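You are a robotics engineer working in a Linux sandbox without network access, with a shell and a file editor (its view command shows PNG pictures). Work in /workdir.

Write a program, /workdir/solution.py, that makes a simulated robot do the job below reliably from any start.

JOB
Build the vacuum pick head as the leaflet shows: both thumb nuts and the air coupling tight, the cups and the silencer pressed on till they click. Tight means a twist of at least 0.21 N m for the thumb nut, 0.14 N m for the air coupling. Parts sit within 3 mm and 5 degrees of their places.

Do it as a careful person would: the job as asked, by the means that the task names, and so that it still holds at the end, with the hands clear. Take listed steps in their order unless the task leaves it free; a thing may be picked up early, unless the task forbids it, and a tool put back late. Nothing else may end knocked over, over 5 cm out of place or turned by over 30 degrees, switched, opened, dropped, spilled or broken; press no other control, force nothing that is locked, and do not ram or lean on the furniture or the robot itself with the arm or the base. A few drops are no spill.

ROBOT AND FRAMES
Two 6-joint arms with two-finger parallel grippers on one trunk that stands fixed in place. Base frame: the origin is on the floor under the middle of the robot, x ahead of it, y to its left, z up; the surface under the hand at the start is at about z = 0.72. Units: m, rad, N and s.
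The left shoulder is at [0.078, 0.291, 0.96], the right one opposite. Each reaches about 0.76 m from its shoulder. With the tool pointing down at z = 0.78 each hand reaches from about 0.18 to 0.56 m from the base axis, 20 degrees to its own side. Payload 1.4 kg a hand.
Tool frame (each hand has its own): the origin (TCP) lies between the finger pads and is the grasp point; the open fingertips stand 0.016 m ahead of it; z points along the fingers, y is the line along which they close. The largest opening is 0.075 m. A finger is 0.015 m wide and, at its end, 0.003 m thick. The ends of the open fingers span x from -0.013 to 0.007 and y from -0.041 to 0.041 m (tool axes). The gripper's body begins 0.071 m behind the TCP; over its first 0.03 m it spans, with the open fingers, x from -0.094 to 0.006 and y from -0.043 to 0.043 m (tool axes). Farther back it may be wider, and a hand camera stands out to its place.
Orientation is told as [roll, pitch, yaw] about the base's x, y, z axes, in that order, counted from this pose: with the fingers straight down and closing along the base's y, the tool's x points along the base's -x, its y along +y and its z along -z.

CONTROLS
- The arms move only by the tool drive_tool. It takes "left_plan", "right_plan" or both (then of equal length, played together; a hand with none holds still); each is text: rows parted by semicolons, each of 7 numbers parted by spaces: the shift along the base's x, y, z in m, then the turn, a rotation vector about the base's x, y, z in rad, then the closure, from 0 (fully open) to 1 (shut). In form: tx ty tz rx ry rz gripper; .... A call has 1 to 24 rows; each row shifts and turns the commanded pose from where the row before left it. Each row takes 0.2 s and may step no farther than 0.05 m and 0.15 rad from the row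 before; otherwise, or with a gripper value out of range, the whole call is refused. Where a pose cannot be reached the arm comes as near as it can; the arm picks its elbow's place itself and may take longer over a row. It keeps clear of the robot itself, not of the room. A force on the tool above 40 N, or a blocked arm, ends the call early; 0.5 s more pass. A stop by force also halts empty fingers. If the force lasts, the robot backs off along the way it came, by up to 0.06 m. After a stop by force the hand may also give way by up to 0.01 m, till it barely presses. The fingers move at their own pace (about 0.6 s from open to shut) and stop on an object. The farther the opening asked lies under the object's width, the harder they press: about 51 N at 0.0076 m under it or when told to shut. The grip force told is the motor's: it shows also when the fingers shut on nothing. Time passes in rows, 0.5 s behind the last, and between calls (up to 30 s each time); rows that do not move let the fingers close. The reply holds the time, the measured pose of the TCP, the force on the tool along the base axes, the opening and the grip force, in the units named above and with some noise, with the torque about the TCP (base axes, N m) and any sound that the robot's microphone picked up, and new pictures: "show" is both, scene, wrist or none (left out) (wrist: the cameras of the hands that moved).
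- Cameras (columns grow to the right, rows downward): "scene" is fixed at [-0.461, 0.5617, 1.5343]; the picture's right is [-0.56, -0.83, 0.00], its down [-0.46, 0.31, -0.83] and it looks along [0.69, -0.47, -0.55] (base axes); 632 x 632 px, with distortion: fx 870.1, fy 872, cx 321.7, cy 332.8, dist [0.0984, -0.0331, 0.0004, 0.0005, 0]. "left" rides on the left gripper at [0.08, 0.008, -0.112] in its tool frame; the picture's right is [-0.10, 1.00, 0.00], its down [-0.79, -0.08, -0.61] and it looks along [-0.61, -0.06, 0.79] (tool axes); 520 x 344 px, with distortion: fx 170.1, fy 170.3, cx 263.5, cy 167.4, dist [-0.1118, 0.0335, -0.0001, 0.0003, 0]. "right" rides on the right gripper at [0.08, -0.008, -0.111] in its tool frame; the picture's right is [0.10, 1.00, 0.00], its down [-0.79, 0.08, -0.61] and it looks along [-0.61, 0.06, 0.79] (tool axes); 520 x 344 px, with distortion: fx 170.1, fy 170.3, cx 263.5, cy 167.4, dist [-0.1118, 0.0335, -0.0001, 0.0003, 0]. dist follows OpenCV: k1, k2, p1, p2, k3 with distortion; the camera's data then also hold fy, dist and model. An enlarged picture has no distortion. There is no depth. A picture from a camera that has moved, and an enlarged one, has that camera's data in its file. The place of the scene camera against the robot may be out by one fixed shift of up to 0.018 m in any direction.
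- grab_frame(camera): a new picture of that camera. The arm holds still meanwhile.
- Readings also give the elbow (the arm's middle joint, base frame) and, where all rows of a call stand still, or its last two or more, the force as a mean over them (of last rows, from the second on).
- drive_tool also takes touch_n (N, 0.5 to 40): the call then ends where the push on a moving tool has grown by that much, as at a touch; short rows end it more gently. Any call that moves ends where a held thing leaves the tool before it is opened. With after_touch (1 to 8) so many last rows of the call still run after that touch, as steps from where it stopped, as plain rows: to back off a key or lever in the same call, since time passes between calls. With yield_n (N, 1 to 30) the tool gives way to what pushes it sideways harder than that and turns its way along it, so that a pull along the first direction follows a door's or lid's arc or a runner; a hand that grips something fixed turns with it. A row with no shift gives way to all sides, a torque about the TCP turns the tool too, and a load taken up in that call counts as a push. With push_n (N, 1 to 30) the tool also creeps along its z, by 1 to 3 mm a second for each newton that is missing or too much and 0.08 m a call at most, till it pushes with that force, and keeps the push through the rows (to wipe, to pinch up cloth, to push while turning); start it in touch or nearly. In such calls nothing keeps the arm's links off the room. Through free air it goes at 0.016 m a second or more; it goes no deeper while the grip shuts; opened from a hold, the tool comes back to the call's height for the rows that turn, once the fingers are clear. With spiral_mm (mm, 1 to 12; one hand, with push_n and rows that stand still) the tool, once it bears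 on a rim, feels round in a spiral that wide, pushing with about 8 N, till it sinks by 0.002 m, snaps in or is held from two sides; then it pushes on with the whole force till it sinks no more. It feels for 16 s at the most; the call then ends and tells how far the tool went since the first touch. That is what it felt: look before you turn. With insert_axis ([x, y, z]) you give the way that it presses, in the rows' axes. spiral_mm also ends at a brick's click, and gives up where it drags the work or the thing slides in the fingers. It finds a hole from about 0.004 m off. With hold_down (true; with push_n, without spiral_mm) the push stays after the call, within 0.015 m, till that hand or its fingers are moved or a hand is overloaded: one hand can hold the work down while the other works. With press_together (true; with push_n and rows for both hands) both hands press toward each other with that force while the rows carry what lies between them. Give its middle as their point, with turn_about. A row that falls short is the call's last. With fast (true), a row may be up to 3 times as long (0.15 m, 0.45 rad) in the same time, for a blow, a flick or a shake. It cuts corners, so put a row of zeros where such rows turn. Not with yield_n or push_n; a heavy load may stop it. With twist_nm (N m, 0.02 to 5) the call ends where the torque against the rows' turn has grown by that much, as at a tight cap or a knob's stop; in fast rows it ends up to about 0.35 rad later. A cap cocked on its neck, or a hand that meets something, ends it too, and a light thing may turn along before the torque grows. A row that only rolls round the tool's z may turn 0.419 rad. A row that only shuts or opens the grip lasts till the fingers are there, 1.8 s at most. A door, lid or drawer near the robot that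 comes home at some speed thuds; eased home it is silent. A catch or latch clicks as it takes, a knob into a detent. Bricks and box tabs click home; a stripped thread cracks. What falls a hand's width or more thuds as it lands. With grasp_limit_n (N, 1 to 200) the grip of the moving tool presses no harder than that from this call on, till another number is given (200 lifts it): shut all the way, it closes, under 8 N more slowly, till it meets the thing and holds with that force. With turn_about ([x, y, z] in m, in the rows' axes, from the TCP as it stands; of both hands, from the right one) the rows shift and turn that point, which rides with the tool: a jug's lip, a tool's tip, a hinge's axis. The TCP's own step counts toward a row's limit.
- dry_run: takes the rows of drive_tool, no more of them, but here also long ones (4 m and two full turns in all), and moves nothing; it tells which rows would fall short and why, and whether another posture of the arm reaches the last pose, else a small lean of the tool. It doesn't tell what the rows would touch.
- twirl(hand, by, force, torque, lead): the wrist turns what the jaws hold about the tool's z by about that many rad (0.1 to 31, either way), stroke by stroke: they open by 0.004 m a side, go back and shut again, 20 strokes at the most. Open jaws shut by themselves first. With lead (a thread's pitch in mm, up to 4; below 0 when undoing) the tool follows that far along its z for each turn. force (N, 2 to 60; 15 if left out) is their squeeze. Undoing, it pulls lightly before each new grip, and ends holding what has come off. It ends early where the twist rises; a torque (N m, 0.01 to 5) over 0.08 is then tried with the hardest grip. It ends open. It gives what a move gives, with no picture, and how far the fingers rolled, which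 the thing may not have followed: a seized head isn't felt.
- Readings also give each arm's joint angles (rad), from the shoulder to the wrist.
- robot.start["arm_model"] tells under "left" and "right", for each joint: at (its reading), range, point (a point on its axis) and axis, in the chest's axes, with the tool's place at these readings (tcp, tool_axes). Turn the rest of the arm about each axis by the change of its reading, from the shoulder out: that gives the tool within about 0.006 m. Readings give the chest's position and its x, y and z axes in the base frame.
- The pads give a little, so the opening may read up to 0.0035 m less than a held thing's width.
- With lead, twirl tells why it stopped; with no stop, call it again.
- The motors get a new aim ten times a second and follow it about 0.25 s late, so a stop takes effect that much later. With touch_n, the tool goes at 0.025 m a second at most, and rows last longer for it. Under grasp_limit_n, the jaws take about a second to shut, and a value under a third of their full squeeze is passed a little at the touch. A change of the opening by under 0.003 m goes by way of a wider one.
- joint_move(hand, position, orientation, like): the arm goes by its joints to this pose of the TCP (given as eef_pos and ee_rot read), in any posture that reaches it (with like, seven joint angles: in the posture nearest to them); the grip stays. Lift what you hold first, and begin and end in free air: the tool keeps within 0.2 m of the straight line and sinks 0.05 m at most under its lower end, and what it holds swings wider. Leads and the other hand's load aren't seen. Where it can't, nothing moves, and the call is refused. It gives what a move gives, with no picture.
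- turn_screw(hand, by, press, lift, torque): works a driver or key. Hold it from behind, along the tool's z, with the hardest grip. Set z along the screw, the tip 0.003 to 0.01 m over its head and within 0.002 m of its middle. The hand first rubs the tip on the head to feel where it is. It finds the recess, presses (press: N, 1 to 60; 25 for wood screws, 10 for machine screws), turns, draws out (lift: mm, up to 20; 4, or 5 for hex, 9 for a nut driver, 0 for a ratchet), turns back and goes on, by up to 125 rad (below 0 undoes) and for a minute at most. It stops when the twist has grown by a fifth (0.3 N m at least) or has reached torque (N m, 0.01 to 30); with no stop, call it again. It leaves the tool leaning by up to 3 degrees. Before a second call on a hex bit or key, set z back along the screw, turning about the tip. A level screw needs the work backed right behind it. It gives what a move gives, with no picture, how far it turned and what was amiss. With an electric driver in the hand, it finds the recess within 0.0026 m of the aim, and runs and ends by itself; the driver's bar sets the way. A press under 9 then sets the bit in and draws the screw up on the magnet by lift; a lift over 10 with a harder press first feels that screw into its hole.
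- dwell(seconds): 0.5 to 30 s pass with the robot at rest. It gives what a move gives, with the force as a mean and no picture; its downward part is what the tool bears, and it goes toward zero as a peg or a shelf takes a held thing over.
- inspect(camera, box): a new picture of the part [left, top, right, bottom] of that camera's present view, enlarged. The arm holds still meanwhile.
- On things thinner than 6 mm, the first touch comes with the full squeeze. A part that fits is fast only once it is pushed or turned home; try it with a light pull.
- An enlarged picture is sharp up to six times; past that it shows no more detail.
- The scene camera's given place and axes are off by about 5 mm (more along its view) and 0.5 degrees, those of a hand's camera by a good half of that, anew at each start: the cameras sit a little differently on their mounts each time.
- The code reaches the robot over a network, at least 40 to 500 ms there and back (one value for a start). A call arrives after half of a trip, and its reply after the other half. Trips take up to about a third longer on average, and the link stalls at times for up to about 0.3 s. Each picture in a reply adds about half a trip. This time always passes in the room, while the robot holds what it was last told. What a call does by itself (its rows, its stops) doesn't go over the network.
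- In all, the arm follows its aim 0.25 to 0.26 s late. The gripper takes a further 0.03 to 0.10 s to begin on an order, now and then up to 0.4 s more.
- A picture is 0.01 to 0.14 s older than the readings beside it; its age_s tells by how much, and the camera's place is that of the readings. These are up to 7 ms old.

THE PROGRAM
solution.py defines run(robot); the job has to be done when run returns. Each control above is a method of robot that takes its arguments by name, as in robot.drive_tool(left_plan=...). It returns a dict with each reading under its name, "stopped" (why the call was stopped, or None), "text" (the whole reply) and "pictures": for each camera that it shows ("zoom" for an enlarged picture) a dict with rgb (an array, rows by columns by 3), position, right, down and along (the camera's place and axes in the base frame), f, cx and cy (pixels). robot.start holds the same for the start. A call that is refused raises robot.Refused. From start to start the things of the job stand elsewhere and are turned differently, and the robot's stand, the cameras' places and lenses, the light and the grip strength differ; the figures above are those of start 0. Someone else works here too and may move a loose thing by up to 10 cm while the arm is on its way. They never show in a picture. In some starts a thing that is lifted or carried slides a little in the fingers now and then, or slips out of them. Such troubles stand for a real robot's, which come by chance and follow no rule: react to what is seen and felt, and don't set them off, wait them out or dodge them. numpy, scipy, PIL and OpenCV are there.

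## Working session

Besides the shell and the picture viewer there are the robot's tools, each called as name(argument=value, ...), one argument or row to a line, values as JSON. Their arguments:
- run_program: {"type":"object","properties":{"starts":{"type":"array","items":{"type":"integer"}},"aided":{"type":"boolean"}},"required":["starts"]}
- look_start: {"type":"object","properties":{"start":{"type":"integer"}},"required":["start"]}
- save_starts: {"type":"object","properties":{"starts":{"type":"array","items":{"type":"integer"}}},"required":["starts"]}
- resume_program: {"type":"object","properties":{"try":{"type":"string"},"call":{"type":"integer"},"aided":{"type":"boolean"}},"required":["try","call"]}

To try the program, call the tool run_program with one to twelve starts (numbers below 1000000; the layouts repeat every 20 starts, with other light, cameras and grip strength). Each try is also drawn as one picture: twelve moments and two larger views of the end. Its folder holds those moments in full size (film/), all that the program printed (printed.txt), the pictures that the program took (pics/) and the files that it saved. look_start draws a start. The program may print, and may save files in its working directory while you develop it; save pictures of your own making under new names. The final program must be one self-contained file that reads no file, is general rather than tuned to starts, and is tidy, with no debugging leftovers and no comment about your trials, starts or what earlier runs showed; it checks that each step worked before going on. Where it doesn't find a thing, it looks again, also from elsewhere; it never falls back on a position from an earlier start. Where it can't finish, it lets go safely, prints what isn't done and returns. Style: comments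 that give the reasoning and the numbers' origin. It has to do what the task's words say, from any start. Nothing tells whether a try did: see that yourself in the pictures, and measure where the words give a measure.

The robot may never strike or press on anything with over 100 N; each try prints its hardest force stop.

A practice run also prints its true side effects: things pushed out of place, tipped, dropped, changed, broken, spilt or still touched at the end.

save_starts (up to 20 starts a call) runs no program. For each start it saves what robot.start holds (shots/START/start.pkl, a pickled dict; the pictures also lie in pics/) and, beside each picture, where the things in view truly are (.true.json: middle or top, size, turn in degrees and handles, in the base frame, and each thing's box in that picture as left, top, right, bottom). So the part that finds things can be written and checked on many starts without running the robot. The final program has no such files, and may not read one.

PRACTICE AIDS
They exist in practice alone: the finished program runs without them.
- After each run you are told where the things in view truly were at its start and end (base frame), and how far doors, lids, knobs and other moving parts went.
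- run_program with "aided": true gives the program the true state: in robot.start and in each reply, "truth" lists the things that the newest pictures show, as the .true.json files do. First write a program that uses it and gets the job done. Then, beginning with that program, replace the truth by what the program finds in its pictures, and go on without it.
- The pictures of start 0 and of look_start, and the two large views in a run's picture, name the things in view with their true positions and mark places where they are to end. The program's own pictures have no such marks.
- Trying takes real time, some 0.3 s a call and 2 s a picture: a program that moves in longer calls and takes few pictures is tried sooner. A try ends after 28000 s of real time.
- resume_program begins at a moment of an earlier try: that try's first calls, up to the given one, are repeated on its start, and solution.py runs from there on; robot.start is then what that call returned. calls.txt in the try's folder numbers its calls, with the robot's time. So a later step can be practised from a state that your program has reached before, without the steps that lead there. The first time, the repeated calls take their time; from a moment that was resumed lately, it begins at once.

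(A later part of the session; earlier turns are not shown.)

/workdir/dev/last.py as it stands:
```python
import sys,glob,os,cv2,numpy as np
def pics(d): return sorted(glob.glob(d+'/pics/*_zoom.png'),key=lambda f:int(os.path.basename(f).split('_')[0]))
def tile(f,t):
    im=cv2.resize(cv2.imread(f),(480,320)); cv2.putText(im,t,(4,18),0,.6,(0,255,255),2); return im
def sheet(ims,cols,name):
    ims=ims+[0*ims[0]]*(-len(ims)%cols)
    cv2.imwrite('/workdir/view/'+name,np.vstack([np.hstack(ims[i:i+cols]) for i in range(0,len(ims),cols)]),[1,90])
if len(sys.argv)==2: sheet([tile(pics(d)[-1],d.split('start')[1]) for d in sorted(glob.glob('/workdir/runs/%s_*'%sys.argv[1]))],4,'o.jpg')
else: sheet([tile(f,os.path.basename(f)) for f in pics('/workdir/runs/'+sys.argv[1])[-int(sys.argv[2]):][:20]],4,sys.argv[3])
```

```bash
cd /workdir && cmp solution.py dev/solution_050.py && echo same && python3 dev/last.py 051; grep -n -i "DBG\|open(\|pickle\|truth\|imwrite" solution.py
```

```text
same
```

View /workdir/view/o.jpg

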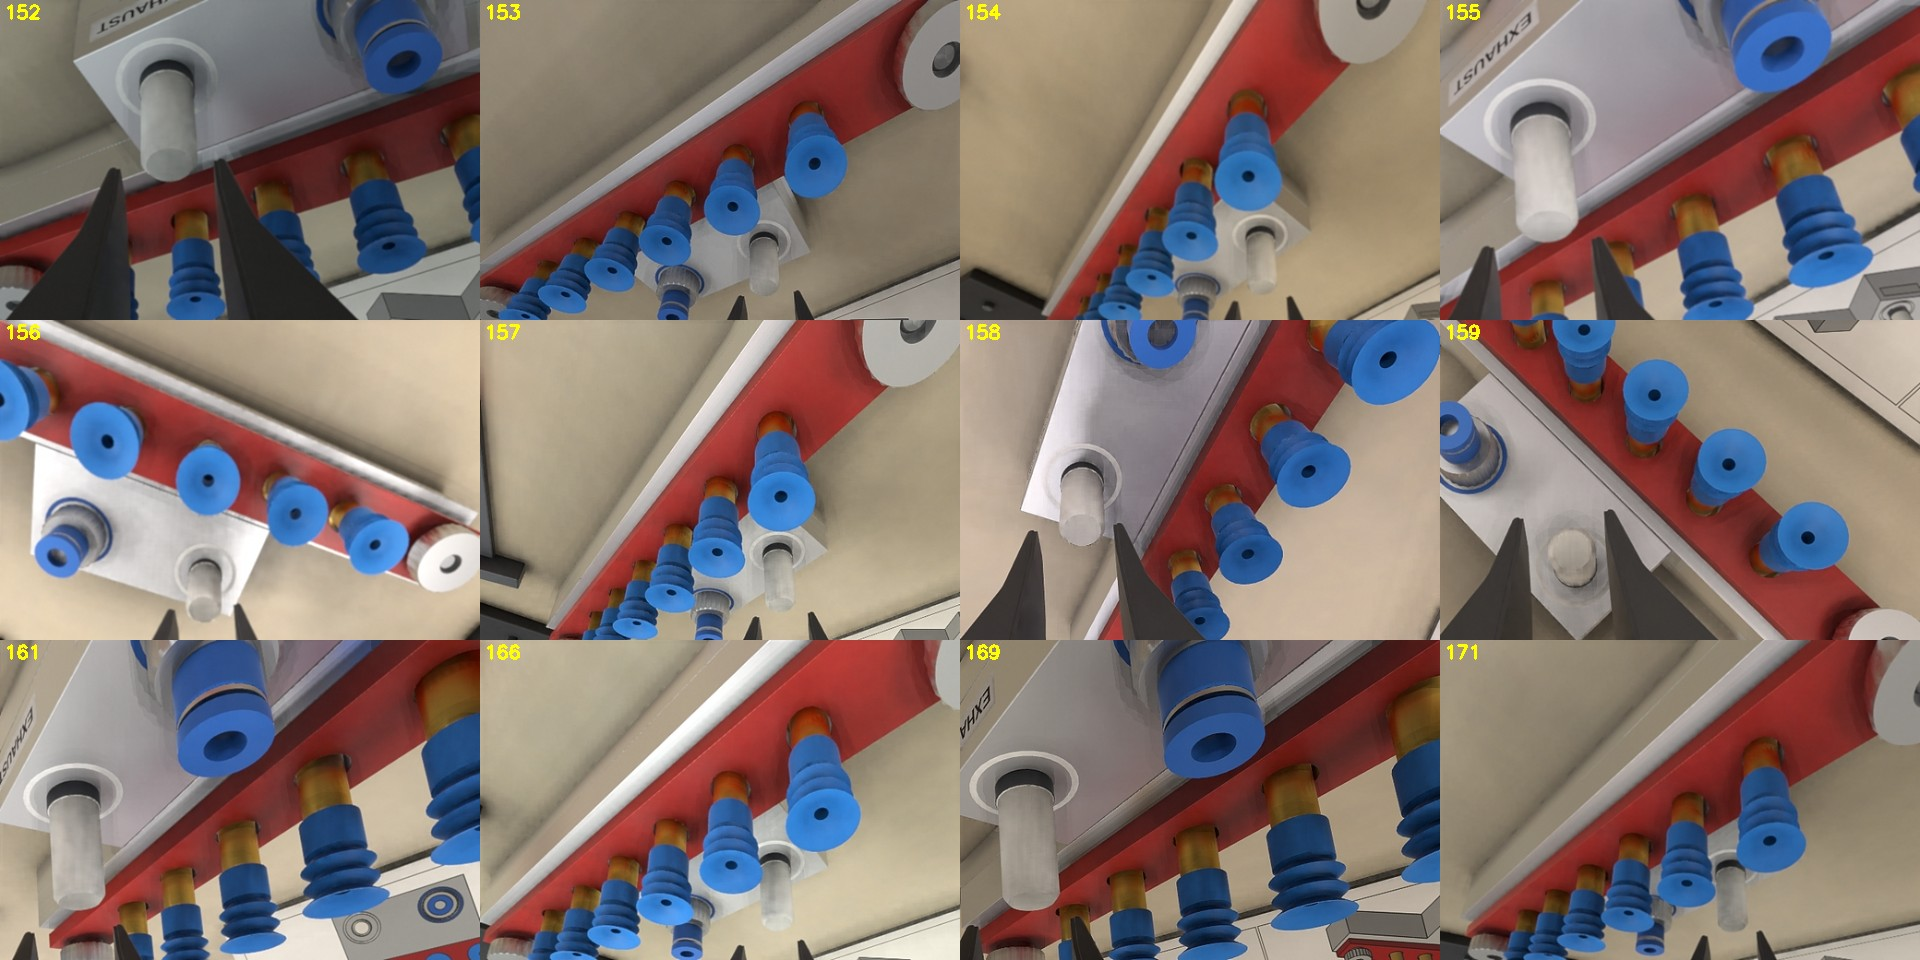

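View /workdir/runs/051_start152/film.png

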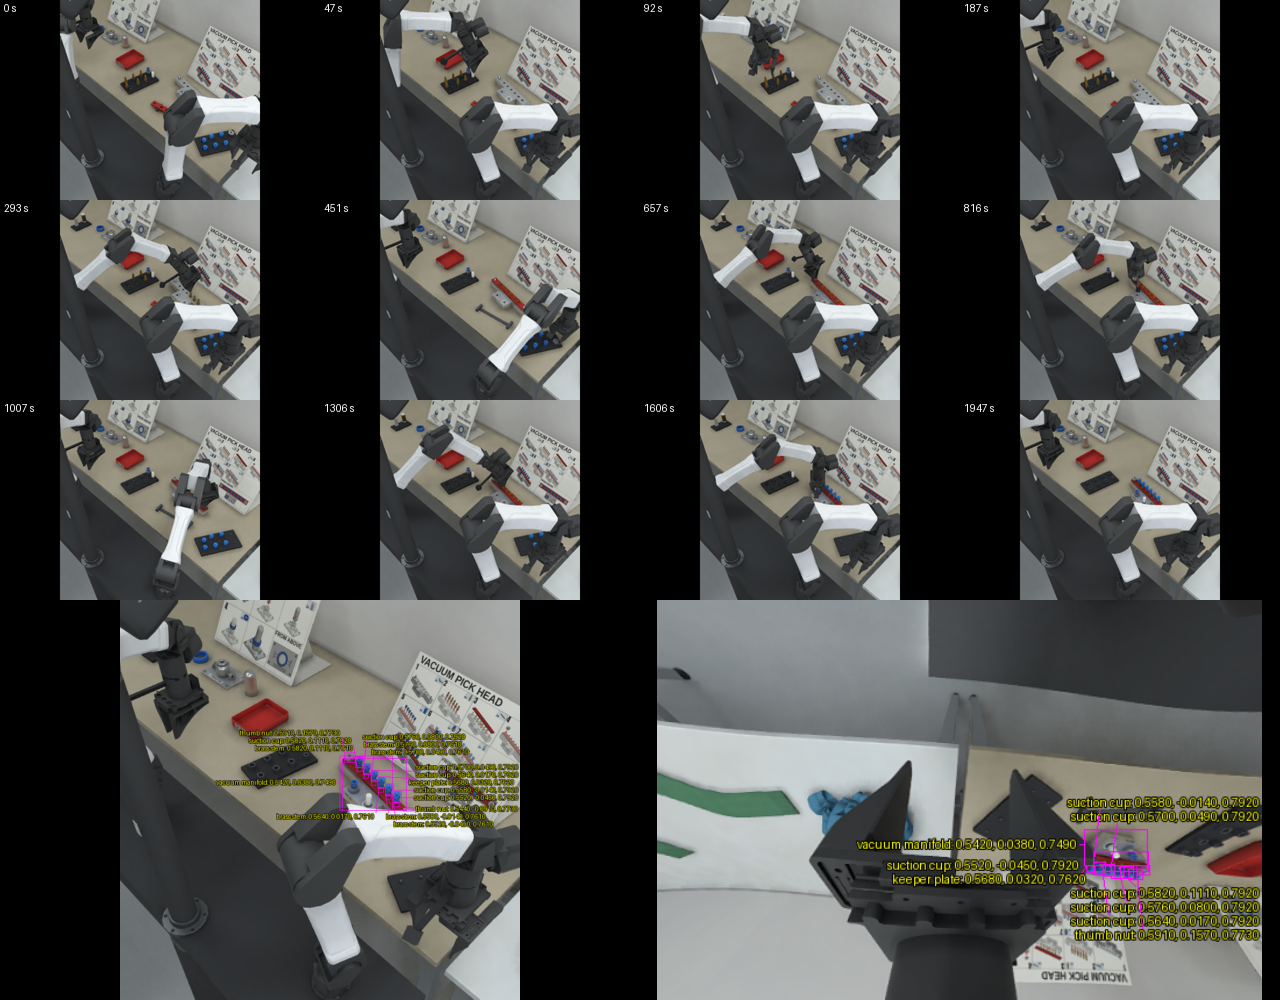

